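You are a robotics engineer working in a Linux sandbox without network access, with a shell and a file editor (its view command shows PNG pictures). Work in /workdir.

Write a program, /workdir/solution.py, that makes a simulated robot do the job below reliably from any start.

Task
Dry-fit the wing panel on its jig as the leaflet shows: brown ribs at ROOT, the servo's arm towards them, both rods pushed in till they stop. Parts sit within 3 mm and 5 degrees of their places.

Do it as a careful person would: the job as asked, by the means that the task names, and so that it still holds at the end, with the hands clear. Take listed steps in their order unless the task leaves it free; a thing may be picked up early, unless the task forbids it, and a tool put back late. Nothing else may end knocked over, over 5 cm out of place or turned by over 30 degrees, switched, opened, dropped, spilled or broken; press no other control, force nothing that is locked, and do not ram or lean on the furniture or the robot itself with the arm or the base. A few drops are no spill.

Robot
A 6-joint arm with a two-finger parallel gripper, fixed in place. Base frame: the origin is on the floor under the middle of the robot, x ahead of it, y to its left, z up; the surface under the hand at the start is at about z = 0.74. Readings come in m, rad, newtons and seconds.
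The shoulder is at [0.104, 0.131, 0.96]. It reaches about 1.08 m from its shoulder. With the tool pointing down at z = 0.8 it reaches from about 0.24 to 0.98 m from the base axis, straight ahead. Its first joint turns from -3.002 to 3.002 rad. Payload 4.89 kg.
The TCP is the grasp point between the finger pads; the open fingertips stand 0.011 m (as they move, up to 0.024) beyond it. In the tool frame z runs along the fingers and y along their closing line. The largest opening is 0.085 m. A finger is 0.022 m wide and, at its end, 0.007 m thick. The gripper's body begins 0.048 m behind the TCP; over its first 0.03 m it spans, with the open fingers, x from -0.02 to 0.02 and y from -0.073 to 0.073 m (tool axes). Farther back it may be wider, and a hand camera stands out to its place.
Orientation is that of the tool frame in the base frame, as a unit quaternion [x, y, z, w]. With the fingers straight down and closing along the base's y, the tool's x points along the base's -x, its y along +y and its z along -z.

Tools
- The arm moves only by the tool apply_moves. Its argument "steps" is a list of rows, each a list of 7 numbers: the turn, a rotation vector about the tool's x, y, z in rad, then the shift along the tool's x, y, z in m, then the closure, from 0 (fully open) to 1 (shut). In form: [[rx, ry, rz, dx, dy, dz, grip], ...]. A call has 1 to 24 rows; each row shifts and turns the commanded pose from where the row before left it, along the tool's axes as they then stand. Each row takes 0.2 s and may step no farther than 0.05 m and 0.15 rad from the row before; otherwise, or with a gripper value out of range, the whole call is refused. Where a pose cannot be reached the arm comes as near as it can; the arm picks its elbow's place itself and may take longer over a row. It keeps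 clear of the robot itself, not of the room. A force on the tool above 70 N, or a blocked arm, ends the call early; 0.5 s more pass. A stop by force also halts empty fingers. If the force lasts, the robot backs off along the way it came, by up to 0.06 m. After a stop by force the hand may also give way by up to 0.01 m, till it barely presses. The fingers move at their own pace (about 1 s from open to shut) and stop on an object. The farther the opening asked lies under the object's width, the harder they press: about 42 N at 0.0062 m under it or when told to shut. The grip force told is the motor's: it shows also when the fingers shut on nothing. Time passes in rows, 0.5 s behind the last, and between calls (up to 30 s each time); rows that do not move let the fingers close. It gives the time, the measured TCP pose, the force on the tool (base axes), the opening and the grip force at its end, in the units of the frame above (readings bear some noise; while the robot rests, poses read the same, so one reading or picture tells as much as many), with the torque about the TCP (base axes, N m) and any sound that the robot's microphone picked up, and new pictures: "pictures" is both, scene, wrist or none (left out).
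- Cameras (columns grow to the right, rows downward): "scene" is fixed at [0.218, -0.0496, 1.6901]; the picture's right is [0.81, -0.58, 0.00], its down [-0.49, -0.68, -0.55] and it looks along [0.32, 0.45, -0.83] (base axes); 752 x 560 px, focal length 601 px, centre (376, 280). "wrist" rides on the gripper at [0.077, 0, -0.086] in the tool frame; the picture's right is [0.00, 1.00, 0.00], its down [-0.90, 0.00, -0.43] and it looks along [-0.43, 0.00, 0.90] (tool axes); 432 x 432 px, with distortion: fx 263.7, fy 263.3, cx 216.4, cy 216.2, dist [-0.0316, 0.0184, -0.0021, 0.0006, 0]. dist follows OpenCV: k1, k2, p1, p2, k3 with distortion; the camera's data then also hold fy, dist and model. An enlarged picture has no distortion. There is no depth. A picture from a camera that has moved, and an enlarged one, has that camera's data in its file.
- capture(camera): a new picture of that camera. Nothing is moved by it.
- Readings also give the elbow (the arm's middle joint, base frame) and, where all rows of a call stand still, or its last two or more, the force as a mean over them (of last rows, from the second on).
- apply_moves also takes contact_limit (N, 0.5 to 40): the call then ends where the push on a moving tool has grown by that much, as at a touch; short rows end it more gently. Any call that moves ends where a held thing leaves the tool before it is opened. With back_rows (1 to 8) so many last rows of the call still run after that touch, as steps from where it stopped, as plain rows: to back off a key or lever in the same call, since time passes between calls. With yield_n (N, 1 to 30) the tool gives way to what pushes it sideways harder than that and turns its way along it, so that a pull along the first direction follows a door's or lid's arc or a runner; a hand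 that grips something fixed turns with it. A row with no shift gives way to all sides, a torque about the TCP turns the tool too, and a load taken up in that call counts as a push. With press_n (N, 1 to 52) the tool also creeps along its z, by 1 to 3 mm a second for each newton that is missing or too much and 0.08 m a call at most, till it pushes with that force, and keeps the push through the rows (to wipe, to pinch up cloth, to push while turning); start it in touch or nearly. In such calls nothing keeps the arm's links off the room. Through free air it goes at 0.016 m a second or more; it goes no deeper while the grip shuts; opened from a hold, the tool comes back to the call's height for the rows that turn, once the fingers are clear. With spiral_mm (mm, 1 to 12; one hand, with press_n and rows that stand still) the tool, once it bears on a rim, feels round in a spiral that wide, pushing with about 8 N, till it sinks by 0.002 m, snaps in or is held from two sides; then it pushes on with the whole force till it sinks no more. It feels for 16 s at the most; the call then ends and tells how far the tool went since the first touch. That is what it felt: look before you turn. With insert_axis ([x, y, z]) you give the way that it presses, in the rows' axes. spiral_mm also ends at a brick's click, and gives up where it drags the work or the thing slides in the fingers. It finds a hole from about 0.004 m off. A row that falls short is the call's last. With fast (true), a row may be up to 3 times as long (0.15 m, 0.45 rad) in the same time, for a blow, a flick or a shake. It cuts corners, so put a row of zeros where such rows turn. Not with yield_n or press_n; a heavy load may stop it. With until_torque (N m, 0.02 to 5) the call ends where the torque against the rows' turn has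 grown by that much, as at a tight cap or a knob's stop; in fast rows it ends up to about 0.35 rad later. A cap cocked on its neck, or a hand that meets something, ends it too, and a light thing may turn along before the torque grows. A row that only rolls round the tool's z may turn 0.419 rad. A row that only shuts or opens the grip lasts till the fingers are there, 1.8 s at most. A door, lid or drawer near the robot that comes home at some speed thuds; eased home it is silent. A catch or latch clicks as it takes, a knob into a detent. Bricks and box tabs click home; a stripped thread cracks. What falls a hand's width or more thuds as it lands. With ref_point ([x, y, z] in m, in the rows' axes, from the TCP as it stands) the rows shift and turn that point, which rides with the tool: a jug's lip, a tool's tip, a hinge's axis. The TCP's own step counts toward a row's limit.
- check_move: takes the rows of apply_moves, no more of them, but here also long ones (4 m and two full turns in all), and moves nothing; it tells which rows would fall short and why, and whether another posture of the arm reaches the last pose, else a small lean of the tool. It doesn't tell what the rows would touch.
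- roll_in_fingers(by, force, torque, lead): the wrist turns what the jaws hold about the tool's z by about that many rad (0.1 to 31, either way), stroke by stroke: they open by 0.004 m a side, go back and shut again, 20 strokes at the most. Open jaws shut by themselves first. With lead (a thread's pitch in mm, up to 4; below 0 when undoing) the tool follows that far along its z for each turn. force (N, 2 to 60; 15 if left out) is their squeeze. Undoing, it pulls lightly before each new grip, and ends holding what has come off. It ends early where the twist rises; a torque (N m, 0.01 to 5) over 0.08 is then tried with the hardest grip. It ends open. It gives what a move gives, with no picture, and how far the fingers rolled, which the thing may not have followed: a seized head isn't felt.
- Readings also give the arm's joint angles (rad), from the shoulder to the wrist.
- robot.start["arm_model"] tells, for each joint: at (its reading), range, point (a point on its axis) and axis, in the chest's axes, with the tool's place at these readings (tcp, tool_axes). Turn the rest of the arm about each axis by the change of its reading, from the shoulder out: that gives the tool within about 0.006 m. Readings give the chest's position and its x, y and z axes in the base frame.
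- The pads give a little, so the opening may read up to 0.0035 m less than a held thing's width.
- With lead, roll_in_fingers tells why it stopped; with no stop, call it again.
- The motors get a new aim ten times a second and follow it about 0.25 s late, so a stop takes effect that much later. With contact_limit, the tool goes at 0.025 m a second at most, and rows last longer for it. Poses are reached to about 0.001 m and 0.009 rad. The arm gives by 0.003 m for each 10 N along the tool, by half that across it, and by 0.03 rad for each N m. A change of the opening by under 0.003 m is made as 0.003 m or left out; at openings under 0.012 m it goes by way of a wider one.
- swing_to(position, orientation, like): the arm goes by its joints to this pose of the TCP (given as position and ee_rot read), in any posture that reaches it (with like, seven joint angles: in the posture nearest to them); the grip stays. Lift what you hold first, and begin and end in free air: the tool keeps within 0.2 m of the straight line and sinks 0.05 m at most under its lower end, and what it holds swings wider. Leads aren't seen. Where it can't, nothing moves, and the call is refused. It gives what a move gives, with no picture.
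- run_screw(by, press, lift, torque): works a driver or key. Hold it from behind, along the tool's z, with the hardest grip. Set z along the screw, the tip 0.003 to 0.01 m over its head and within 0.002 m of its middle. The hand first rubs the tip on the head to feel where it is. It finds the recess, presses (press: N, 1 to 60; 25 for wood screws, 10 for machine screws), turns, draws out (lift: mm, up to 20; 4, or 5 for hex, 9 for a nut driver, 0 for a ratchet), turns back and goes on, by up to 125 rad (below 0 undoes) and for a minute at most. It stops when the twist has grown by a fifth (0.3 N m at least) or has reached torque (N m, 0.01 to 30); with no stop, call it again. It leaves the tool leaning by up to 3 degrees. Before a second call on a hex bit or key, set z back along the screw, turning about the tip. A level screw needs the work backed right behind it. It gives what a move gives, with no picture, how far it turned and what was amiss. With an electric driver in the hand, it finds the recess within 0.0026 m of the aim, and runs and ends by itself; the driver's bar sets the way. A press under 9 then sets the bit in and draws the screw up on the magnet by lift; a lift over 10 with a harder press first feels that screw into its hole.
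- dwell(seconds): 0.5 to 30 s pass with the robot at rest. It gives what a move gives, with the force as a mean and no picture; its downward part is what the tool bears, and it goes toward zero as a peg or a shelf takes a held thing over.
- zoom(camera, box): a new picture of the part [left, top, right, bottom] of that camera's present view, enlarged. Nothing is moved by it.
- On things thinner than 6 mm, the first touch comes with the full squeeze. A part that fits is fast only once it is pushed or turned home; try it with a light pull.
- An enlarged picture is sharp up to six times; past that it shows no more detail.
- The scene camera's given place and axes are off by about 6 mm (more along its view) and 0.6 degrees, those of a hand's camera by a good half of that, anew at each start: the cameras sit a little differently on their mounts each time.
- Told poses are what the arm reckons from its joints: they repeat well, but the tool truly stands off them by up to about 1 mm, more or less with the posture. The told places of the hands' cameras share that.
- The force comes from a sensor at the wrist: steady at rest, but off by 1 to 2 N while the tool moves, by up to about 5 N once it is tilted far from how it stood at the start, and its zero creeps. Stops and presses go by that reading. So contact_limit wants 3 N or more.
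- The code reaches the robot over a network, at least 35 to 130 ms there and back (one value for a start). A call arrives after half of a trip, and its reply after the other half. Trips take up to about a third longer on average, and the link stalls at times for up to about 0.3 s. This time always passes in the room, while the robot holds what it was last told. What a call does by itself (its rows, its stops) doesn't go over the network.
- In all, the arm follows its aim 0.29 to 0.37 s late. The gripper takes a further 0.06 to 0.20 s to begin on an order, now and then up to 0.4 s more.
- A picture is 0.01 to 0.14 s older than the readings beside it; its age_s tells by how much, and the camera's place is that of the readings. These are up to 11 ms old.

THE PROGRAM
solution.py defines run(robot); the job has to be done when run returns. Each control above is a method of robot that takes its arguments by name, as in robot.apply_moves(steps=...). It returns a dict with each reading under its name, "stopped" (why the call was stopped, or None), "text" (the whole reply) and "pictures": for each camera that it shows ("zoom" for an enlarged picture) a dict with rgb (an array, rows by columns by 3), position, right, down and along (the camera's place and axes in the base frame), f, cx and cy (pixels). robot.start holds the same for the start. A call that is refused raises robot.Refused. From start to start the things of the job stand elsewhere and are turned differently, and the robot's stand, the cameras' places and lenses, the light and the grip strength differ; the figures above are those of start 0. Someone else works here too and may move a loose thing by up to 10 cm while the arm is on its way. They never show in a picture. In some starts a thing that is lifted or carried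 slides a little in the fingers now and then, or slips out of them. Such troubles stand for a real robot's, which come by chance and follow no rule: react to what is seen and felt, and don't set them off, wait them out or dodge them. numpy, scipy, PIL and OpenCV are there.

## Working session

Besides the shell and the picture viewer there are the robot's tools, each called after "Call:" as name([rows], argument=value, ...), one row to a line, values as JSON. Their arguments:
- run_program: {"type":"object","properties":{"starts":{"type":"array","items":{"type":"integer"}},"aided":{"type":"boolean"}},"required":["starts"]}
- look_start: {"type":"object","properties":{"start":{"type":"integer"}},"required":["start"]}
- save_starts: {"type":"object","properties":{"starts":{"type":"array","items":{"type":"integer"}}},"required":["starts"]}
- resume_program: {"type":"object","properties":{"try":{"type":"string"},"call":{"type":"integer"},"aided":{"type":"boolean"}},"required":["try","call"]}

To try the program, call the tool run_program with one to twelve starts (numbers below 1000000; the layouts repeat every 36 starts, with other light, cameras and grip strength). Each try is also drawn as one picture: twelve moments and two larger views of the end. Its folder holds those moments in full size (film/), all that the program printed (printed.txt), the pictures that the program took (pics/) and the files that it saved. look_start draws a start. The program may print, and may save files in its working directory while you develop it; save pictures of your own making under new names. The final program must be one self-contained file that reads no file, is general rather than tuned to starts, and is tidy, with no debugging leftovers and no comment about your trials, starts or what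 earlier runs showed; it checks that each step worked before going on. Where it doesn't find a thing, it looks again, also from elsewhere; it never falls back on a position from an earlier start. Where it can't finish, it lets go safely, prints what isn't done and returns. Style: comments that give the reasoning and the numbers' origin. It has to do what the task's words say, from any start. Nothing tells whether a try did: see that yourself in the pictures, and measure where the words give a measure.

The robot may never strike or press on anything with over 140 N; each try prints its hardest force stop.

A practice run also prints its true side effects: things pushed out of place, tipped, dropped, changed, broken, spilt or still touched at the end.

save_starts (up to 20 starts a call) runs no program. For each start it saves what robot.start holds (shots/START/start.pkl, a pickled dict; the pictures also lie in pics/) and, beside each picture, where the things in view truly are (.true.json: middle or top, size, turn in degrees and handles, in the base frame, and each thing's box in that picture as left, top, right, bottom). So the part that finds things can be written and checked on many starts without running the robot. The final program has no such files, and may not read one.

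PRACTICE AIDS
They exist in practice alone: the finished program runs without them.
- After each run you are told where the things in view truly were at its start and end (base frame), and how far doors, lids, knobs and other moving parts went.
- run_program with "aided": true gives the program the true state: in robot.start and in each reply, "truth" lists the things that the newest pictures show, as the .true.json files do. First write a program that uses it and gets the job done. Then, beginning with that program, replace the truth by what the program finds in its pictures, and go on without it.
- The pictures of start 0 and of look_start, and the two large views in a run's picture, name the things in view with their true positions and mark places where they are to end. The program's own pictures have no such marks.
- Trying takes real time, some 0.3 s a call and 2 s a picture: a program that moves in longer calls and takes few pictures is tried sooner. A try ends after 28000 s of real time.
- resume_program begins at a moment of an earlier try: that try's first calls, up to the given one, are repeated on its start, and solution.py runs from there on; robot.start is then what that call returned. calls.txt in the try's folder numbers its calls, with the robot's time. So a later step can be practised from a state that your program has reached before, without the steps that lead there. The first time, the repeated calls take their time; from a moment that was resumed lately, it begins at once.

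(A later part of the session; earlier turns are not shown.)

```bash
cd /workdir && wc -l src/*.py && cat src/00_head.py src/10_shapes.py src/15_kinds.py
```

```text
    83 src/00_head.py
   197 src/10_shapes.py
   187 src/15_kinds.py
   203 src/20_hand.py
   195 src/30_fit.py
   211 src/40_search.py
   400 src/50_bench.py
   124 src/60_grip.py
   561 src/70_job.py
  2161 total
"""Dry-fit the wing panel on its jig, in the order of the leaflet.

Lengths are in mm and poses are 4 x 4 matrices; metres appear only at the robot's controls.
"""
import collections
import contextlib
import itertools
from dataclasses import dataclass

import cv2
import numpy as np
from scipy.spatial.transform import Rotation


class Trouble(Exception):
    """The job can't go on; the message says what was seen or felt."""


class Lost(Trouble):
    """A part is nowhere to be seen."""


class Mishap(Trouble):
    """A step did not work out, but is worth another try."""


# ---------------------------------------------------------------------------------------------
# Poses
# ---------------------------------------------------------------------------------------------

def frame(axes=np.eye(3), origin=(0, 0, 0)):
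    pose = np.eye(4)
    pose[:3, :3], pose[:3, 3] = axes, origin
    return pose


def shift(x=0.0, y=0.0, z=0.0):
    return frame(origin=(x, y, z))


def turn(axis, degrees):
    return frame(Rotation.from_euler(axis, degrees, degrees=True).as_matrix())


def inverse(pose):
    return frame(pose[:3, :3].T, -pose[:3, :3].T @ pose[:3, 3])


def carry(pose, points):
    """The points, given in the pose's own axes, in the axes that the pose is given in."""
    return np.asarray(points, float) @ pose[:3, :3].T + pose[:3, 3]


def to_vector(pose):
    """A pose as six numbers: its shift (mm) and its rotation vector (rad)."""
    return np.r_[pose[:3, 3], Rotation.from_matrix(pose[:3, :3]).as_rotvec()]


def from_vector(vector):
    return frame(Rotation.from_rotvec(vector[3:]).as_matrix(), vector[:3])


def blend(start, end, share):
    return start @ from_vector(share * to_vector(inverse(start) @ end))


def heading(pose):
    """The direction of the pose's x axis seen from above, in degrees."""
    return np.degrees(np.arctan2(pose[1, 0], pose[0, 0]))


def unit(vectors):
    return vectors / np.maximum(np.linalg.norm(vectors, axis=-1, keepdims=True), 1e-9)


def wrap(degrees):
    return (degrees + 180) % 360 - 180


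# The tool with its fingers straight down, closing along y, and the camera on the -x side.
DOWN = frame(np.diag([-1.0, 1.0, -1.0]))


# ---------------------------------------------------------------------------------------------
# Solids
# ---------------------------------------------------------------------------------------------

def box(xs, ys, zs):
    """A cell: eight corners, with x changing slowest and z fastest."""
    return np.array(list(itertools.product(xs, ys, zs)), float)


def slabs(top, bottom, ys):
    """Cells of a plate between two outlines z(x), given as corner lists; it spans ys."""
    cells = []
    breaks = np.unique([x for x, _ in [*top, *bottom]])
    for left, right in zip(breaks, breaks[1:]):
        # Read a hair inside the slab, since an outline may jump at a break.
        cells.append([(x, y, np.interp(inside, *np.transpose(outline)))
                      for x, inside in ((left, left + 1e-6), (right, right - 1e-6))
                      for y in ys for outline in (bottom, top)])
    return list(np.array(cells))


def bar(top, bottom, xs):
    """Cells of a bar along x whose section lies between two outlines z(y)."""
    return [cell.reshape(2, 2, 2, 3).transpose(1, 0, 2, 3).reshape(8, 3)[:, [1, 0, 2]]
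            for cell in slabs(top, bottom, xs)]


def notch(middle, width, rim, floor, bevel=(0, 0)):
    """Outline corners of a notch cut from the level rim to the level floor."""
    half, knee = width / 2, rim + np.sign(floor - rim) * bevel[1]
    side = [(half + bevel[0], rim), (half, knee), (half, floor)]
    return [(middle - x, z) for x, z in side] + [(middle + x, z) for x, z in side[::-1]]


class Solid:
    """A body made of convex six-sided cells, with sample points along its edges."""

    FACES = np.array([(0, 1, 3, 2), (4, 5, 7, 6), (0, 1, 5, 4), (2, 3, 7, 6), (0, 2, 6, 4),
                      (1, 3, 7, 5)])
    EDGES = [(a, a | bit) for a in range(8) for bit in (1, 2, 4) if not a & bit]

    def __init__(self, cells, spacing=3.0, smooth=False):
        self.smooth = smooth            # its facets stand for a round surface
        self.cells = np.array(cells, float)
        self.corners = self.cells.reshape(-1, 3)
        self.low, self.high = self.corners.min(0), self.corners.max(0)
        self.size, self.middle = self.high - self.low, (self.high + self.low) / 2
        self.extremes = box(*zip(self.low, self.high))
        quads = self.cells[:, self.FACES]
        normals = unit(np.cross(quads[:, :, 2] - quads[:, :, 0], quads[:, :, 3] - quads[:, :, 1]))
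        outward = quads.mean(2) - self.cells.mean(1)[:, None]
        self.normals = normals * np.sign((normals * outward).sum(-1, keepdims=True))
        self.offsets = (self.normals * quads.mean(2)).sum(-1)
        self.points, self.tangents = self._edge_samples(spacing)

    def _heights(self, points):
        """Height of each point over each face of each cell."""
        flat = points @ self.normals.reshape(-1, 3).T - self.offsets.ravel()
        return flat.reshape(len(points), len(self.cells), 6)

    def distance(self, points):
        """Distance from the surface, negative inside (a little short beside edges)."""
        return self._heights(points).max(2).min(1)

    def clearance(self, points, most):
        """The least distance of any of the points, or most if they are all farther off."""
        near = points[((points > self.low - most) & (points < self.high + most)).all(1)]
        return self.distance(near).min(initial=most)

    def core(self):
        """Points well inside the body, spread all over its length."""
        points = self.middle + (self.points - self.middle) * (0.97, 0.4, 0.85)
        return points[self.distance(points) < 0]

    def filling(self):
        """Points spread evenly through the body."""
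        points = np.random.default_rng(0).uniform(self.low, self.high, (4000, 3))
        return points[self.distance(points) < 0]

    def blocks(self, points, eye, margin=0):
        """Whether the body, grown by the margin, stands between each point and the eye."""
        start = self._heights(points) - margin
        rate = self._heights(eye[None]) - margin - start
        crossing = -start / np.where(np.abs(rate) < 1e-9, 1e-9, rate)
        enter = np.where(rate <= -1e-9, crossing, 0).max(2)
        leave = np.where(rate > -1e-9, crossing, 1).min(2)
        return (np.maximum(enter, 0) < np.minimum(leave, 1)).any(1)

    def _edge_samples(self, spacing):
        """Points a hair outside the body's creases; seams between cells are left out."""
        points, tangents = [], []
        for cell, (a, b) in itertools.product(self.cells, self.EDGES):
            length = np.linalg.norm(cell[b] - cell[a])
            if length > 0.9:
                count = int(np.ceil(min(length / spacing + 1, length / 1.2)))
                shares = (np.arange(count) + 0.5) / count
                points.extend(cell[a] + np.outer(shares, cell[b] - cell[a]))
                tangents.extend([(cell[b] - cell[a]) / length] * count)
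        _, first = np.unique(np.round(points, 2) + 0.0, axis=0, return_index=True)
        points, tangents = np.array(points)[first], np.array(tangents)[first]
        # On a flat face just half of a small ring round the point is free of material.
        across = unit(np.cross(tangents, (0.31, 0.52, 0.79)))
        ring = [np.cos(a) * across + np.sin(a) * np.cross(tangents, across)
                for a in np.arange(32) * np.pi / 16]
        free = np.array([self.distance(points + 0.02 * way) > 0 for way in ring])
        crease = (free.sum(0) != 16) & free.any(0)
        outward = unit((free[..., None] * ring).sum(0))
        return (points + 0.02 * outward)[crease], tangents[crease]


# ---------------------------------------------------------------------------------------------
# The kit, as measured in close pictures of it
# ---------------------------------------------------------------------------------------------
# The jig's axes: x from the leading to the trailing edge, y from ROOT to TIP, z up from the
# middle of its top. Every part has its length along x, is gripped across y, and stands on z = 0.

BOARD = (200, 360, 18)
STATIONS = np.arange(-154, 155, 44)             # y of the ribs, ROOT first
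SPAR_LINES = (-32, 28)                          # x of the two spars
LEADING_LINE, TRAILING_LINE = -77, 77.5         # x of the edge strips' middles
STRIP_END = 164                                 # half the length of spars and strips
TOP_SPAR_FLOORS = (21.2, 16)                    # z of the ribs' two top notches
ROD_HOLES = ((-18, 13), (45, 9.5))              # x and z of the brown ribs' holes
ROD_LENGTH = 130
SLOT_BEVEL = (1.2, 2)
RIB_BOTTOM = [(-75, 0), *notch(-32, 4.5, 0, 7.2, SLOT_BEVEL), *notch(28, 4.5, 0, 7.2, SLOT_BEVEL),
              (76, 0)]
RIB_TOP = [(-75, 13.5), (-71.5, 16), (-60, 21.5), (-45, 26), (-36.4, 27), (-35.3, 25),
           (-35.3, 21.2), (-28.7, 21.2), (-28.7, 26), (-27.6, 28), (-4, 27), (23.6, 22.8),
           (24.7, 20.8), (24.7, 16), (31.3, 16), (31.3, 19), (32.4, 21), (56, 16), (76, 10)]
PLATE_TOP = [(-75, 18), (-71, 27), (-62, 33), (-44, 36), (36, 36), (62, 32), (72, 25), (76, 16)]


def slotted_spar_solid():
    cuts = sorted([(y, 4.5, 14, 6.8, SLOT_BEVEL) for y in STATIONS] + [(0, 14.6, 14, 10, (0.9, 2))])
    top = [(-STRIP_END, 14), *[corner for cut in cuts for corner in notch(*cut)], (STRIP_END, 14)]
    return Solid(slabs(top, [(-STRIP_END, 0), (STRIP_END, 0)], (-2, 2)), 5)


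def edge_strip_solid(back, front):
    """A strip from two sections: the whole back, and the front that is notched for the ribs."""
    def piece(top, xs):
        return bar(top, [(top[0][0], 0), (top[-1][0], 0)], xs)
    ends = np.sort(np.r_[-STRIP_END, STATIONS - 2.6, STATIONS + 2.6, STRIP_END]).reshape(-1, 2)
    return Solid(piece(back, (-STRIP_END, STRIP_END)) + [c for xs in ends for c in piece(front, xs)], 5)


def tray_solid():
    cells = [box((-27.7, 27.7), (-15.5, 15.5), (0, 3)), box((-32, -27.7), (-7, 7), (0, 3)),
             box((27.7, 32), (-7, 7), (0, 3))]
    for sx, sy in itertools.product((-1, 1), repeat=2):
        cells += [box((15.3 * sx, 18.3 * sx), (6.3 * sy, 12.3 * sy), (3, 8.5)),
                  box((11.8 * sx, 17.8 * sx), (12.3 * sy, 15.3 * sy), (3, 8.5))]
    return Solid(cells)


def servo_solid():
    """The case, its label, and the arm that stands up beside its +x face."""
    arm = [(x, 4 + side * half, z) for x in (13.6, 15.6) for side in (-1, 1)
           for half, z in ((3, 4), (2, 26.5))]
    return Solid([box((-12, 12), (-15, 15), (0, 11)), box((-9, 9), (-9, 9), (11, 11.05)), arm], 2)


def rod_solid(diameter):
    """A rod as a bar of 14 sides."""
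    angles = np.linspace(np.pi, 0, 8) * 0.998 + 0.003
    top = np.c_[np.cos(angles), 1 + np.sin(angles)] * diameter / 2
    bottom = np.c_[top[:, 0], diameter - top[:, 1]]
    return Solid(bar(top, bottom, (-ROD_LENGTH / 2, ROD_LENGTH / 2)), 3, smooth=True)


def jig_solid():
    """The board with its guide pegs: a pair on each strip at y = +-88, and a stop at each end."""
    cells = [box((-BOARD[0] / 2, BOARD[0] / 2), (-BOARD[1] / 2, BOARD[1] / 2), (-BOARD[2], 0))]
    for x, width in ((LEADING_LINE, 14), (SPAR_LINES[0], 4), (SPAR_LINES[1], 4), (TRAILING_LINE, 13)):
        for sx, sy in itertools.product((-1, 1), repeat=2):
            face = x + sx * (width / 2 + 0.4)
            cells.append(box((face, face + 3.8 * sx), (81 * sy, 95 * sy), (0, 6)))
        cells += [box((x - 4, x + 4), (164.4 * sy, 168.4 * sy), (0, 8)) for sy in (-1, 1)]
    return Solid(cells)


def printed_lines():
    """Points and directions along the parts' outlines that are printed on the jig."""
    long_lines = np.array([-84, -70.2, -33.85, -30.15, 26.15, 29.85, 71.15, 84])
    cross_lines = np.r_[STATIONS - 1.88, STATIONS + 1.88]
    samples = [(x, y, 0, 0, 1, 0) for x in long_lines for y in np.arange(-160, 161, 4)
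               if np.abs(cross_lines - y).min() > 3]
    samples += [(x, y, 0, 1, 0, 0) for y in cross_lines for x in np.arange(-66, 68, 4)
                if np.abs(long_lines - x).min() > 3]
    return np.hsplit(np.array(samples, float), 2)


JIG, JIG_LINES = jig_solid(), printed_lines()
BARE_BOARD = Solid(JIG.cells[:1], 8)


# A colour is three logarithms: red over green, blue over green, and brightness, each against the
# jig's white. A thing's colours are a path from its lit faces to its shaded ones.
WHITE = [(0, 0, 0.2), (0, -0.03, -0.7)]
FIXTURE = [(-0.03, 0.09, -0.9), (-0.05, 0.05, -1.9)]
SERVO_LABEL = [(0.75, 0, -0.5), (1.25, -0.2, -0.9), (1.05, -0.2, -1.45)]


# The rods' holder: its plate, the rods' distance in it, and their undersides' height.
CRADLE, CRADLE_PITCH, CRADLE_SEAT = (120, 50), 34, 20
QUARTER_TURNS = [frame(axes) for axes in Rotation.create_group("O").as_matrix()]


@dataclass(eq=False)
class Kind:
    """A kind of part."""
    name: str
    solid: Solid
    colours: list
    places: list                    # its poses on the jig
    entry: float                    # how far over its place it can first touch something
    depths: tuple                   # how far the fingertips go down past its top, best first
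    stations: tuple = (0,)          # where along it the fingers may hold
    sides: tuple = ()               # the turns that lay it on another side than its foot
    symmetric: bool = False         # whether it is the same end for end
    face: tuple = ()                # paler colours that it shows with its side to the lamp
    patches: list = None            # pairs of points and, if they have their own, their colours

    def __post_init__(self):
        if not self.patches:
            core = self.solid.core()
            pieces = np.array_split(core[np.argsort(core[:, 0])], 1 + int(self.solid.size[0] / 100))
            self.patches = [(piece, None) for piece in pieces]

    def colours_at(self, pose):
        return self.colours if pose[2, 2] > 0.9 else [*self.face, *self.colours]

    @property
    def rod(self):
        return self.solid.smooth

    @property
    def leanings(self):
        """Turns at which it may lean on something."""
        if self.solid.size[0] < 100:
            return [turn(axis, degrees) for axis in "xy" for degrees in (-25, 25)]
        return [turn("x", degrees) for degrees in (-60, -30, 30, 60) if self.sides]

    def laid(self, ground, lies):
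        """Its poses with its middle over the ground frame's origin: in each of the lies, and
        each way round that looks much the same from afar."""
        poses = []
        for lie in lies:
            pose = lie @ shift(*-self.solid.middle)
            pose = shift(z=-carry(pose, self.solid.corners)[:, 2].min()) @ pose
            ways = (0, 90, 180, 270) if self.solid.size[0] < 1.5 * self.solid.size[1] else (0, 180)
            ways = (0,) if self.symmetric and abs(lie[2, 2]) > 0.5 else ways
            poses += [ground @ turn("z", way) @ pose for way in ways]
        return poses


def make_kit():
    """The kinds of parts, in the order in which the leaflet fits them."""
    spanwise = turn("z", -90)
    strip = dict(entry=8, stations=np.arange(-128, 129, 8))
    left, right, over = [turn("x", degrees) for degrees in (90, -90, 180)]
    edge = dict(strip, sides=(left, right, over))
    rib = dict(entry=16, depths=(19, 12, 8), stations=np.arange(-50, 51, 5), sides=(left, right))
    ribs = [shift(0.1, y) for y in STATIONS]    # the middle of their play between the edge strips
    rib_solid = Solid(slabs(RIB_TOP, RIB_BOTTOM, (-2, 2)))
    leading = edge_strip_solid([(-7, 6), (-5.5, 9.7), (-2, 12.7), (1.4, 14)], [(1.4, 14), (7, 16)])
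    trailing = edge_strip_solid([(-6.5, 9), (0.9, 10.4)], [(0.9, 10.4), (6.5, 11.5)])
    servo_patches = [(box((-7, 7), (-7, 7), (11, 11)), SERVO_LABEL),
                     (np.linspace((14.6, 4, 16), (14.6, 4, 26), 8), WHITE)]
    kit = [
        Kind("slotted spar", slotted_spar_solid(),
             [(0.27, -0.41, -0.4), (0.25, -0.45, -1.2), (0.24, -0.2, -0.95)],
             [shift(x) @ spanwise for x in SPAR_LINES],
             depths=(12, 8), sides=(left,), symmetric=True, **strip),
        Kind("leading edge strip", leading, [(0.1, -0.19, 0.05), (0.09, -0.28, -0.7)],
             [shift(LEADING_LINE) @ spanwise], depths=(14.5,), **edge),
        Kind("trailing edge strip", trailing, WHITE,
             [shift(TRAILING_LINE) @ turn("z", 90)], depths=(9.5,), **edge),
        Kind("servo tray", tray_solid(), [(-0.38, 0.42, -0.45), (-0.5, 0.5, -1.2)],
             [shift(-2, 0, 10)], entry=4, depths=(9, 5, 2.5), sides=(over,), symmetric=True),
        Kind("servo", servo_solid(), [(-0.03, 0, -2.2), (0.03, 0, -1.2), *SERVO_LABEL, *WHITE],
             [shift(-2, 0, 13) @ spanwise], entry=5.5, depths=(4.6,), stations=(-12, -7, 0, 7, 12),
             patches=servo_patches,
             sides=(left, right, turn("y", 90), turn("y", -90), turn("y", 149))),
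        Kind("brown rib", rib_solid, [(0.26, -0.21, -0.9), (0.37, -0.43, -1.7)],
             ribs[:2], **rib),
        Kind("pale rib", rib_solid, [(0.21, -0.38, -0.35), (0.18, -0.42, -1.1)],
             ribs[2:7], face=[(0.07, -0.18, 0.15)], **rib),
        Kind("tip plate", Solid(slabs(PLATE_TOP, RIB_BOTTOM, (-2, 2))),
             [(0.28, -0.8, -0.4), (0.33, -1.7, -0.9)], ribs[7:], **rib),
        # A top spar is aimed to end 1 mm short of the tip plate.
        Kind("top spar", Solid([box((-156, 156), (-3, 3), (0, 6))], 5),
             [(0.49, -0.24, -0.4), (0.53, -0.3, -1.1)],
             [shift(x, -5, z) @ spanwise for x, z in zip(SPAR_LINES, TOP_SPAR_FLOORS)],
             depths=(12, 8, 4.8), symmetric=True, **strip),
    ]
    # A rod stops on the first pale rib, which has no holes. It is held 42 mm from its tail,
    # clear of the cradle's posts, which stand 15 to 28 mm from each end.
    middle = STATIONS[2] - 2 - ROD_LENGTH / 2
    rods = (("black rod", 8, [(-0.02, 0.07, -0.7), (-0.02, 0.02, -1.9)]),
            ("steel rod", 6, [(-0.01, 0.02, 0.2), (-0.06, -0.02, -0.9)]))
    for (name, diameter, colours), (x, z) in zip(rods, ROD_HOLES):
        kit.append(Kind(name, rod_solid(diameter), colours,
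                        [shift(x, middle, z - diameter / 2) @ spanwise], entry=0,
                        depths=(diameter / 2 + 8, diameter - 0.8), stations=(-23, 0, 23), symmetric=True))
    return kit


@dataclass(eq=False)
class Part:
    """A part as last seen, with the shares of its edges, of its colours and of its ends and
    notches that showed."""
    kind: Kind
    pose: np.ndarray
    edges: float = 0.0
    colour: float = 0.0
    ends: float = 0.0
    place: np.ndarray = None        # its place on the jig, once it was seen to sit there
    let_in: bool = False            # whether it was last felt to go home
    snags: int = 0                  # how often in a row it could not be taken
    searches: int = 0               # how often another was looked for instead

    @property
    def middle(self):
        return carry(self.pose, self.kind.solid.middle)

    @property
    def corners(self):
        return carry(self.pose, self.kind.solid.extremes)

    @property
    def bearing(self):
        """A frame at its middle, with x along its length and y level. A slope of under 4 mm from
        end to end is only the scatter of a fit."""
        along = self.pose[:3, 0] if abs(self.pose[2, 0]) < 0.7 else self.pose[:3, 1]
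        along = unit(along * (1, 1, abs(along[2]) * self.kind.solid.size[0] > 4))
        across = unit(np.cross((0, 0, 1), along))
        return frame(np.transpose([along, across, np.cross(along, across)]), self.middle)

    @property
    def axis(self):
        """Points along its middle line."""
        return carry(self.bearing, np.linspace((-0.5, 0, 0), (0.5, 0, 0), 20) * self.kind.solid.size)

    @property
    def lie(self):
        """The quarter turn on which it lies."""
        axes = (inverse(self.bearing) @ self.pose)[:3, :3]
        return max(QUARTER_TURNS, key=lambda quarter: (quarter[:3, :3] * axes).sum())

    @property
    def upright(self):
        return self.pose[2, 2] > 0.9

    @property
    def squared(self):
        """Its pose without tilts of under 12 degrees, which the fingers' pads take out anyway."""
        pose = self.bearing @ self.lie @ shift(*-self.kind.solid.middle)
        return pose if pose[:3, 2] @ self.pose[:3, 2] > np.cos(np.radians(12)) else self.pose

    @property
    def ground(self):
        """Its bearing, lowered to its underside."""
        return self.bearing @ shift(z=carry(inverse(self.bearing), self.corners)[:, 2].min())

    @property
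    def score(self):
        return self.edges * self.colour

    @property
    def sure(self):
        """True parts show 0.3 to 0.8 of their edges (the black servo 0.22 or more) and 0.7 to 1 of
        their colours."""
        return self.edges > 0.18 and self.colour > 0.5

    def covers(self, other):
        """Whether the other's middle line runs through this part's spot, at about its height."""
        heights = [part.corners[:, 2] for part in (self, other)]
        outline = cv2.convexHull(self.corners[:, :2].astype(np.float32))
        inside = [cv2.pointPolygonTest(outline, point[:2], True) > -2 for point in other.axis]
        return min(map(max, heights)) - max(map(min, heights)) > -6 and np.mean(inside) > 0.4
```

```bash
cd /workdir && cat src/20_hand.py src/30_fit.py
```

```text
# ---------------------------------------------------------------------------------------------
# The hand and its camera
# ---------------------------------------------------------------------------------------------

# The camera's stated mount in the tool's axes: it leans 25.5 degrees towards the fingers.
CAMERA = shift(77, 0, -86) @ turn("y", -25.5) @ turn("z", 90)
FULL_GAP = 85.2
PICTURE_SIZE, FOCAL_LENGTH = 432, 264


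def fingertip(gap):
    """How far the fingertips stand beyond the TCP: they swing on links of 57 mm."""
    return 24 - 57 + np.sqrt(57 ** 2 - (gap / 2 - 6) ** 2)


def gripper_solid(gap):
    """Wrist, body, camera, links and fingers in the tool's axes, a little too large."""
    tip, half = fingertip(gap), gap / 2
    cells = [box((-58, 58), (-58, 58), (-300, -180)), box((-38, 38), (-45, 45), (-180, -62)),
             box((-20, 20), (-60, 60), (-62, -46)), box((62, 100), (-20, 20), (-125, -92))]
    # Cross sections: z, half the width, and y of the inner and the outer face.
    finger = [(tip, 11, half, half + 7), (tip - 34, 11, half, half + 7.5),
              (tip - 38, 11.5, half, half + 17), (tip - 46, 18, half + 2, half + 30),
              (-46, 20, 3, 62 + half / 4)]
    backing = [(tip - 5, 7, half + 6, half + 11), (tip - 10, 7, half + 6, half + 13.5),
               (tip - 36, 7, half + 6, half + 14)]
    for side, levels in itertools.product((-1, 1), (finger, backing)):
        for lower, upper in zip(levels, levels[1:]):
            cells.append([(sx * level[1], side * level[2 + k], level[0])
                          for sx in (-1, 1) for k in (0, 1) for level in (upper, lower)])
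    return Solid(cells, 4)


def posture(pose):
    """How many mm the arm could reach beyond this tool pose, and the last joint's angle in
    degrees. The lengths are those of robot.start["arm_model"]."""
    wrist = pose[:3, 3] - 242 * pose[:3, 2] - (60, 0, 960)
    swing = np.arctan2(wrist[1], wrist[0]) - np.arcsin(127 / max(np.hypot(*wrist[:2]), 127))
    sideways = np.array([-np.sin(swing), np.cos(swing), 0])
    forward = unit(np.cross(pose[:3, 2], sideways))
    spare = 817 - np.linalg.norm(wrist - 100 * forward - 127 * sideways)
    return spare, np.degrees(np.arctan2(forward @ pose[:3, 1], -forward @ pose[:3, 0]))


def reachable(pose, margin=18):
    """The arm stops some 15 mm short of full stretch, and its last joint at 175 degrees."""
    spare, twist = posture(pose)
    return spare > margin and abs(twist) < 168


class Picture:
    """A wrist picture with the camera's geometry. Its hand pose comes from the camera's data,
    which are ten times finer than the pose readings."""

    def __init__(self, data, hand):
        self.owner, self.gap = hand, hand.gap
        self.rgb = hand.evenly_exposed(np.asarray(data["rgb"], np.float32))
        left, _, right = np.linalg.svd(np.transpose([data["right"], data["down"], data["along"]]))
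        self.told = frame(left @ right, 1000 * np.asarray(data["position"]))
        self.hand = self.told @ inverse(CAMERA)
        self.focal = np.array([data["f"], data.get("fy", data["f"])])
        self.centre = np.array([data["cx"], data["cy"]])
        self.distortion = data.get("dist", (0, 0, 0, 0, 0))
        self.limit = np.array(self.rgb.shape[1::-1]) - 3

    @property
    def camera(self):
        return self.told @ self.owner.mount_error

    @property
    def eye(self):
        return self.camera[:3, 3]

    def project(self, points, camera=None):
        local = carry(inverse(self.camera if camera is None else camera), points)
        x, y = np.moveaxis(np.clip(local[..., :2] / np.maximum(local[..., 2:], 1), -1.5, 1.5), -1, 0)
        k1, k2, p1, p2, _ = self.distortion
        r2 = x * x + y * y
        radial = 1 + k1 * r2 + k2 * r2 * r2
        return self.centre + self.focal * np.stack(
            [x * radial + 2 * p1 * x * y + p2 * (r2 + 2 * x * x),
             y * radial + 2 * p2 * x * y + p1 * (r2 + 2 * y * y)], -1)

    def colours(self, pixels):
        """Colours at a two-dimensional array of pixel positions."""
        return cv2.remap(self.rgb, pixels.astype(np.float32), None, cv2.INTER_LINEAR,
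                         borderMode=cv2.BORDER_REPLICATE)

    def samples(self, points, bodies=()):
        """The colours of those of the points that it sees."""
        return self.colours(self.project(points)[None])[0][self.sees(points, bodies)]

    def sees(self, points, bodies=()):
        """Whether points are in the picture and hidden neither by the gripper nor by bodies,
        which are pairs of a solid and its pose."""
        pixels = self.project(points)
        seen = ((pixels > 2) & (pixels < self.limit)).all(-1)
        for solid, pose in [(self.owner.gripper(self.gap), self.hand), *bodies]:
            back = inverse(pose)
            seen[seen] = ~solid.blocks(carry(back, points[seen]), carry(back, self.eye))
        return seen


class Hand:
    """Moves the tool through poses in the base frame and takes the wrist pictures."""

    def __init__(self, robot):
        self.robot, self.reading = robot, robot.start
        self.mount_error = np.eye(4)
        self.white = None               # the colour that this camera gives the jig
        self.table_tint = None
        self.closure = 0.0
        self.aim = self.pose            # what the robot's commanded pose is believed to be
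        self._grippers = {}

    @property
    def pose(self):
        return frame(Rotation.from_quat(self.reading["ee_rot"]).as_matrix(),
                     1000 * np.asarray(self.reading["position"]))

    @property
    def gap(self):
        return 1000 * self.reading["finger_gap"]

    @property
    def force(self):
        return np.array(self.reading["force"], float)

    def gripper(self, gap):
        gap = round(gap)
        if gap not in self._grippers:
            self._grippers[gap] = gripper_solid(gap)
        return self._grippers[gap]

    def tint(self, rgb):
        """Colours in the terms of the kit's table. The 8 added levels calm the grain in shadows."""
        red, green, blue = np.moveaxis((rgb + 8) / (self.white + 8), -1, 0)
        return np.log(np.stack([red / green, blue / green, (red + green + blue) / 3], -1))

    def evenly_exposed(self, rgb):
        """Each picture sets its own exposure; this undoes that by the table's brightness."""
        if self.table_tint is None:
            return rgb
        tints = self.tint(cv2.resize(rgb, (54, 54), interpolation=cv2.INTER_AREA)) - self.table_tint
        table = np.linalg.norm(tints[..., :2], axis=2) < 0.08
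        return rgb / np.float32(np.exp(np.median(tints[table, 2]))) if table.mean() > 0.1 else rgb

    def _rows(self, poses, stride, swing):
        rows, last = [], self.aim
        for pose in poses:
            whole = to_vector(inverse(last) @ pose)
            count = int(np.ceil(max(np.linalg.norm(whole[:3]) / stride,
                                    np.linalg.norm(whole[3:]) / swing, 1) - 1e-6))
            for k in range(count):
                axes = Rotation.from_rotvec(whole[3:] * k / count).as_matrix()
                rows.append([*(whole[3:] / count).tolist(),
                             *(axes.T @ whole[:3] / count / 1000).tolist(), self.closure])
            last = pose
        return rows

    def move(self, *poses, stride=40, swing=0.14, **options):
        """Goes through the poses, by stride mm and swing rad a row at most, and comes to rest.
        Returns why the robot stopped short, or None."""
        rows = self._rows(poses, stride, swing) + [[0.0] * 6 + [self.closure]]
        for first in range(0, len(rows), 24):
            self.reading = self.robot.apply_moves(steps=rows[first:first + 24], **options)
            if self.reading["stopped"]:
                self.aim = self.pose
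                return self.reading["stopped"]
        # Poses are reached to 1 mm and 0.009 rad. More means that the arm fell short, and the
        # rest is scatter round the commanded pose, which readings therefore correct only in part.
        miss = to_vector(inverse(poses[-1]) @ self.pose)
        short = np.linalg.norm(miss[:3]) > 6 or np.linalg.norm(miss[3:]) > 0.04
        self.aim = blend(poses[-1], self.pose, 1 if short else 0.5)
        return "out of reach" if short else None

    def way(self, target, level, retreat=0):
        """Poses that lead up to the level (a height of the TCP), across and down to the target.
        The way across lies by retreat nearer to the robot, and on it the wrist turns the way
        round that its last joint allows. The corners come twice, so the arm doesn't cut them."""
        start, end = [shift(z=max(level - pose[2, 3], 0)) @ pose for pose in (self.aim, target)]
        twists = [posture(pose)[1] for pose in (start, end)]
        plain = [shift(-retreat) @ pose @ turn("z", -twist) for pose, twist in zip((start, end), twists)]
        across = [blend(*plain, share) @ turn("z", np.interp(share, (0, 1), twists))
                  for share in np.linspace(0, 1, 2 + int(abs(twists[1] - twists[0]) / 50))]
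        return [start, *across, end, target]

    def open_to(self, gap):
        self.closure = float(np.clip(1 - gap / FULL_GAP, 0, 1))
        self.reading = self.robot.apply_moves(steps=[[0.0] * 6 + [self.closure]] * 2)

    def picture(self):
        return Picture(self.robot.capture(camera="wrist")["pictures"]["wrist"], self)

    def scene(self):
        return Picture(self.robot.capture(camera="scene")["pictures"]["scene"], self)

    def enlarged(self, middle, size):
        left, top = np.clip(np.subtract(middle, size / 2), 0, PICTURE_SIZE - size)
        area = [float(v) for v in (left, top, left + size, top + size)]
        return Picture(self.robot.zoom(camera="wrist", box=area)["pictures"]["zoom"], self)


# ---------------------------------------------------------------------------------------------
# Fitting a solid to pictures
# ---------------------------------------------------------------------------------------------

STEP = 0.5                                      # px between the samples of a colour profile


def likeness(tints, colours):
    """How near tints lie to a path of colours, from 0 to 1. Light varies the brightness far more
    than the hue, and strong hues more than weak ones."""
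    best = 0
    for start, end in zip(np.float32(colours), np.float32(colours)[1:]):
        leeway = np.float32((0.06, 0.08, 0.3)) + np.abs(start + end) * np.float32((0.07, 0.07, 0))
        way, off = (end - start) / leeway, (tints - start) / leeway
        off -= np.clip(off @ way / (way @ way), 0, 1)[..., None] * way
        best = np.maximum(best, 1 / (1 + ((off ** 2).sum(-1) / 3) ** 2))
    return best


class Marks:
    """Model points in one picture, and for each the few places across its edge where the
    picture shows an edge (or a printed line): offsets in px, and strengths from 0 to 1."""

    def __init__(self, picture, pose, points, tangents, reach):
        self.picture, self.points = picture, points
        world = carry(pose, points)
        self.pixels = picture.project(world)
        along = picture.project(world + 0.5 * tangents @ pose[:3, :3].T) - self.pixels
        self.normals = unit(along[:, ::-1] * (1, -1))
        # The few edges that cross a part's length are all that fixes it lengthwise.
        self.crossing = np.abs(tangents[:, 0]) < 0.7
        self.reach = reach
        steps = int(np.ceil((reach + 3) / STEP))
        self.grid = np.arange(-steps, steps + 1) * STEP
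        line = self.pixels[:, None] + self.grid[:, None] * self.normals[:, None]
        self.profiles = np.mean([picture.colours(line + k * unit(along)[:, None])
                                 for k in (-1, 0, 1)], 0)
        self.inside = ((line > 0) & (line < picture.limit + 2)).all(-1)

    def shifted(self, values, pixels):
        return np.roll(values, -int(pixels / STEP), 1)

    def keep_peaks(self, response, strength):
        before, after = np.roll(response, 1, 1), np.roll(response, -1, 1)
        peak = (response > before) & (response >= after) & (np.abs(self.grid) <= self.reach)
        between = (before - after) / (2 * np.minimum(before + after - 2 * response, -1e-6))
        strength = strength * peak * self.inside
        best = np.argsort(-strength, 1)[:, :2 + int(self.reach / 3)]
        self.offsets = np.take_along_axis(self.grid + STEP * between, best, 1)
        self.strengths = np.take_along_axis(strength, best, 1)
        return self


def edge_marks(picture, solid, pose, colours, bodies, reach):
    """Marks on the solid's visible edges. They count the more, the better the colours on their
    two sides agree with where the solid is."""
    world = carry(pose, solid.points)
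    eye = carry(inverse(pose), picture.eye)
    rays = solid.points - eye
    sideways = np.cross(unit(rays), solid.tangents)
    seen = np.linalg.norm(sideways, axis=1) > 0.3           # an edge seen end on has no direction
    seen[seen] = picture.sees(world[seen], [*bodies, (solid, pose)])
    points, tangents, sideways = solid.points[seen], solid.tangents[seen], unit(sideways[seen])
    # An edge is part of the outline if the solid lies on just one side of it.
    step = 0.2 if solid.smooth else 0.5
    covered = np.array([solid.blocks(points + side * step * sideways + 0.2 * rays[seen], eye)
                        for side in (-1, 1)])
    used = covered[0] != covered[1] if solid.smooth else np.ones(len(points), bool)
    if used.sum() < 6:
        return None
    marks = Marks(picture, pose, points[used], tangents[used], reach)
    towards = picture.project(carry(pose, (points + sideways)[used])) - marks.pixels
    covered = np.where((towards * marks.normals).sum(1) > 0, covered[:, used], covered[::-1, used])
    marks.outline = covered[0] != covered[1]

    change = np.linalg.norm(marks.shifted(marks.profiles, 1) - marks.shifted(marks.profiles, -1), axis=2)
    # Contrast, with a floor that keeps the grain in dark places from counting.
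    contrast = change / (np.linalg.norm(marks.profiles, axis=2) + 60)
    strength = contrast ** 2 / (contrast ** 2 + 0.07 ** 2)
    if colours:
        alike = likeness(picture.owner.tint(marks.profiles), colours)
        sides = [np.maximum(marks.shifted(alike, 1.5 * side), marks.shifted(alike, 2.5 * side))
                 for side in (-1, 1)]
        inner = np.where(covered[0][:, None], sides[0], sides[1])
        outer = np.where(covered[0][:, None], sides[1], sides[0])
        strength *= np.where(marks.outline[:, None], (0.1 + 0.9 * inner) * (1 - 0.5 * outer),
                             0.05 + 0.45 * np.minimum(*sides))
    return marks.keep_peaks(change, strength)


def line_marks(picture, pose, bodies, reach):
    """Marks on the thin dark lines that are printed on the jig."""
    points, tangents = JIG_LINES
    seen = picture.sees(carry(pose, points + (0, 0, 0.05)), [*bodies, (JIG, pose)])
    if seen.sum() < 6:
        return None
    marks = Marks(picture, pose, points[seen], tangents[seen], reach)
    red = marks.profiles[..., 0] + 10                       # blue ink is darkest in the red
    before, after = marks.shifted(red, -2), marks.shifted(red, 2)
    depth = np.maximum(1 - red / np.minimum(before, after), 0)
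    marks.outline = np.ones(seen.sum(), bool)
    return marks.keep_peaks(before + after - 2 * red, depth ** 2 / (depth ** 2 + 0.04 ** 2))


@dataclass
class Evidence:
    """How well a model's points lie on the edges in the pictures."""
    share: float = 0.0              # of all points, weighted
    crossing: float = 0.0           # of those on its ends and notches
    count: int = 0

    @property
    def surplus(self):
        """How many more points lie on an edge than would by chance (about 15 in 100)."""
        return (self.share - 0.15) * self.count


def solve(marks, project, sigmas, start, tries):
    """The small change (a vector, with prior spread sigmas about zero) that lays the points on
    their marks, and the evidence for it.

    project(marks, change) gives the points' pixels; the marks were taken at the change start."""
    def across(change):
        return np.concatenate([((project(m, change) - m.pixels) * m.normals).sum(1) for m in marks])

    slopes = np.transpose([across(start + 0.01 * step) / 0.01 for step in np.diag(sigmas)])
    offsets = np.concatenate([m.offsets for m in marks]) + (slopes @ (start / sigmas))[:, None]
    strengths = np.concatenate([m.strengths for m in marks])
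    crossing = np.concatenate([m.crossing for m in marks])
    # Crossing edges weigh more, up to half of the whole.
    weights = np.where(crossing, np.clip((~crossing).sum() / max(crossing.sum(), 1), 1, 5), 1)
    weights *= np.where(np.concatenate([m.outline for m in marks]), 1, 0.5)

    def support(changes, blur):
        misses = offsets - (changes @ slopes.T)[..., None]
        return strengths * np.exp(-0.5 * (misses / blur) ** 2)

    def settle(change, blur):
        for blur in np.geomspace(blur, 0.5, 8):
            pull = support(change, blur)
            total = pull.sum(1)
            targets = (pull * offsets).sum(1) / (total + 1e-9)
            # Neighbouring marks share their errors, so each counts as if good to 2 px only.
            trust = weights * total / (total + 0.15) * np.minimum(strengths.max(1) * 2, 1) / (1.5 + blur) ** 2
            change = np.linalg.solve(slopes.T @ (slopes * trust[:, None]) + np.eye(len(sigmas)),
                                     slopes.T @ (trust * targets))
        return change

    def share(change):
        return support(change, 0.8).max(1) @ weights / weights.sum()

    def best_of(guesses, blur, count):
        rough = support(guesses, blur).max(2) @ weights
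        return [settle(guess, blur) for guess in guesses[np.argsort(-rough)[:count]]]

    def merit(change):
        return share(change) * (1 - 0.004 * change @ change)

    blur = max(marks[0].reach / 4, 0.8)
    best = settle(start / sigmas, blur)
    if tries:
        draws = np.random.default_rng(0).normal(size=(200, len(sigmas)))
        best = max([best, *best_of(draws, blur, tries)], key=merit)
        # Long edges leave the first coordinate open, so that one is scanned by itself.
        scan = np.array([[first, *best[1:]] for first in np.linspace(-3, 3, 41)])
        best = max([best, *best_of(scan, 1, 2)], key=merit)
    found = support(best, 0.8).max(1)
    return best * sigmas, Evidence(share(best), found @ crossing / max(crossing.sum(), 1), len(found))


def fit(solid, colours, pose, pictures, spread, bodies=(), tries=3):
    """The solid's pose refined in the pictures, and the evidence for it.
    spread: how far it may be off, along (mm) and about (degrees) its own axes."""
    sigmas = np.r_[spread[:3], np.radians(spread[3:])]
    middle = shift(*solid.middle)

    def moved(change):
        return pose @ middle @ from_vector(change) @ inverse(middle)

    def project(marks, change):
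        return marks.picture.project(carry(moved(change), marks.points))

    # The first search covers twice the spread, as the nearest picture shows it.
    scale = max(p.focal[0] / np.linalg.norm(p.eye - carry(pose, solid.middle)) for p in pictures)
    stray = max(*sigmas[:3], *(sigmas[4:] * solid.size[0] / 3))
    change = np.zeros(6)
    for reach, count in ((np.clip(2 * scale * stray, 3, 20), tries), (3, 0)):
        marks = [edge_marks(p, solid, moved(change), colours, bodies, reach) for p in pictures]
        marks = [m for m in marks if m]
        if not marks:
            return pose, Evidence()
        change, evidence = solve(marks, project, sigmas, change, count)
    return moved(change), evidence
```

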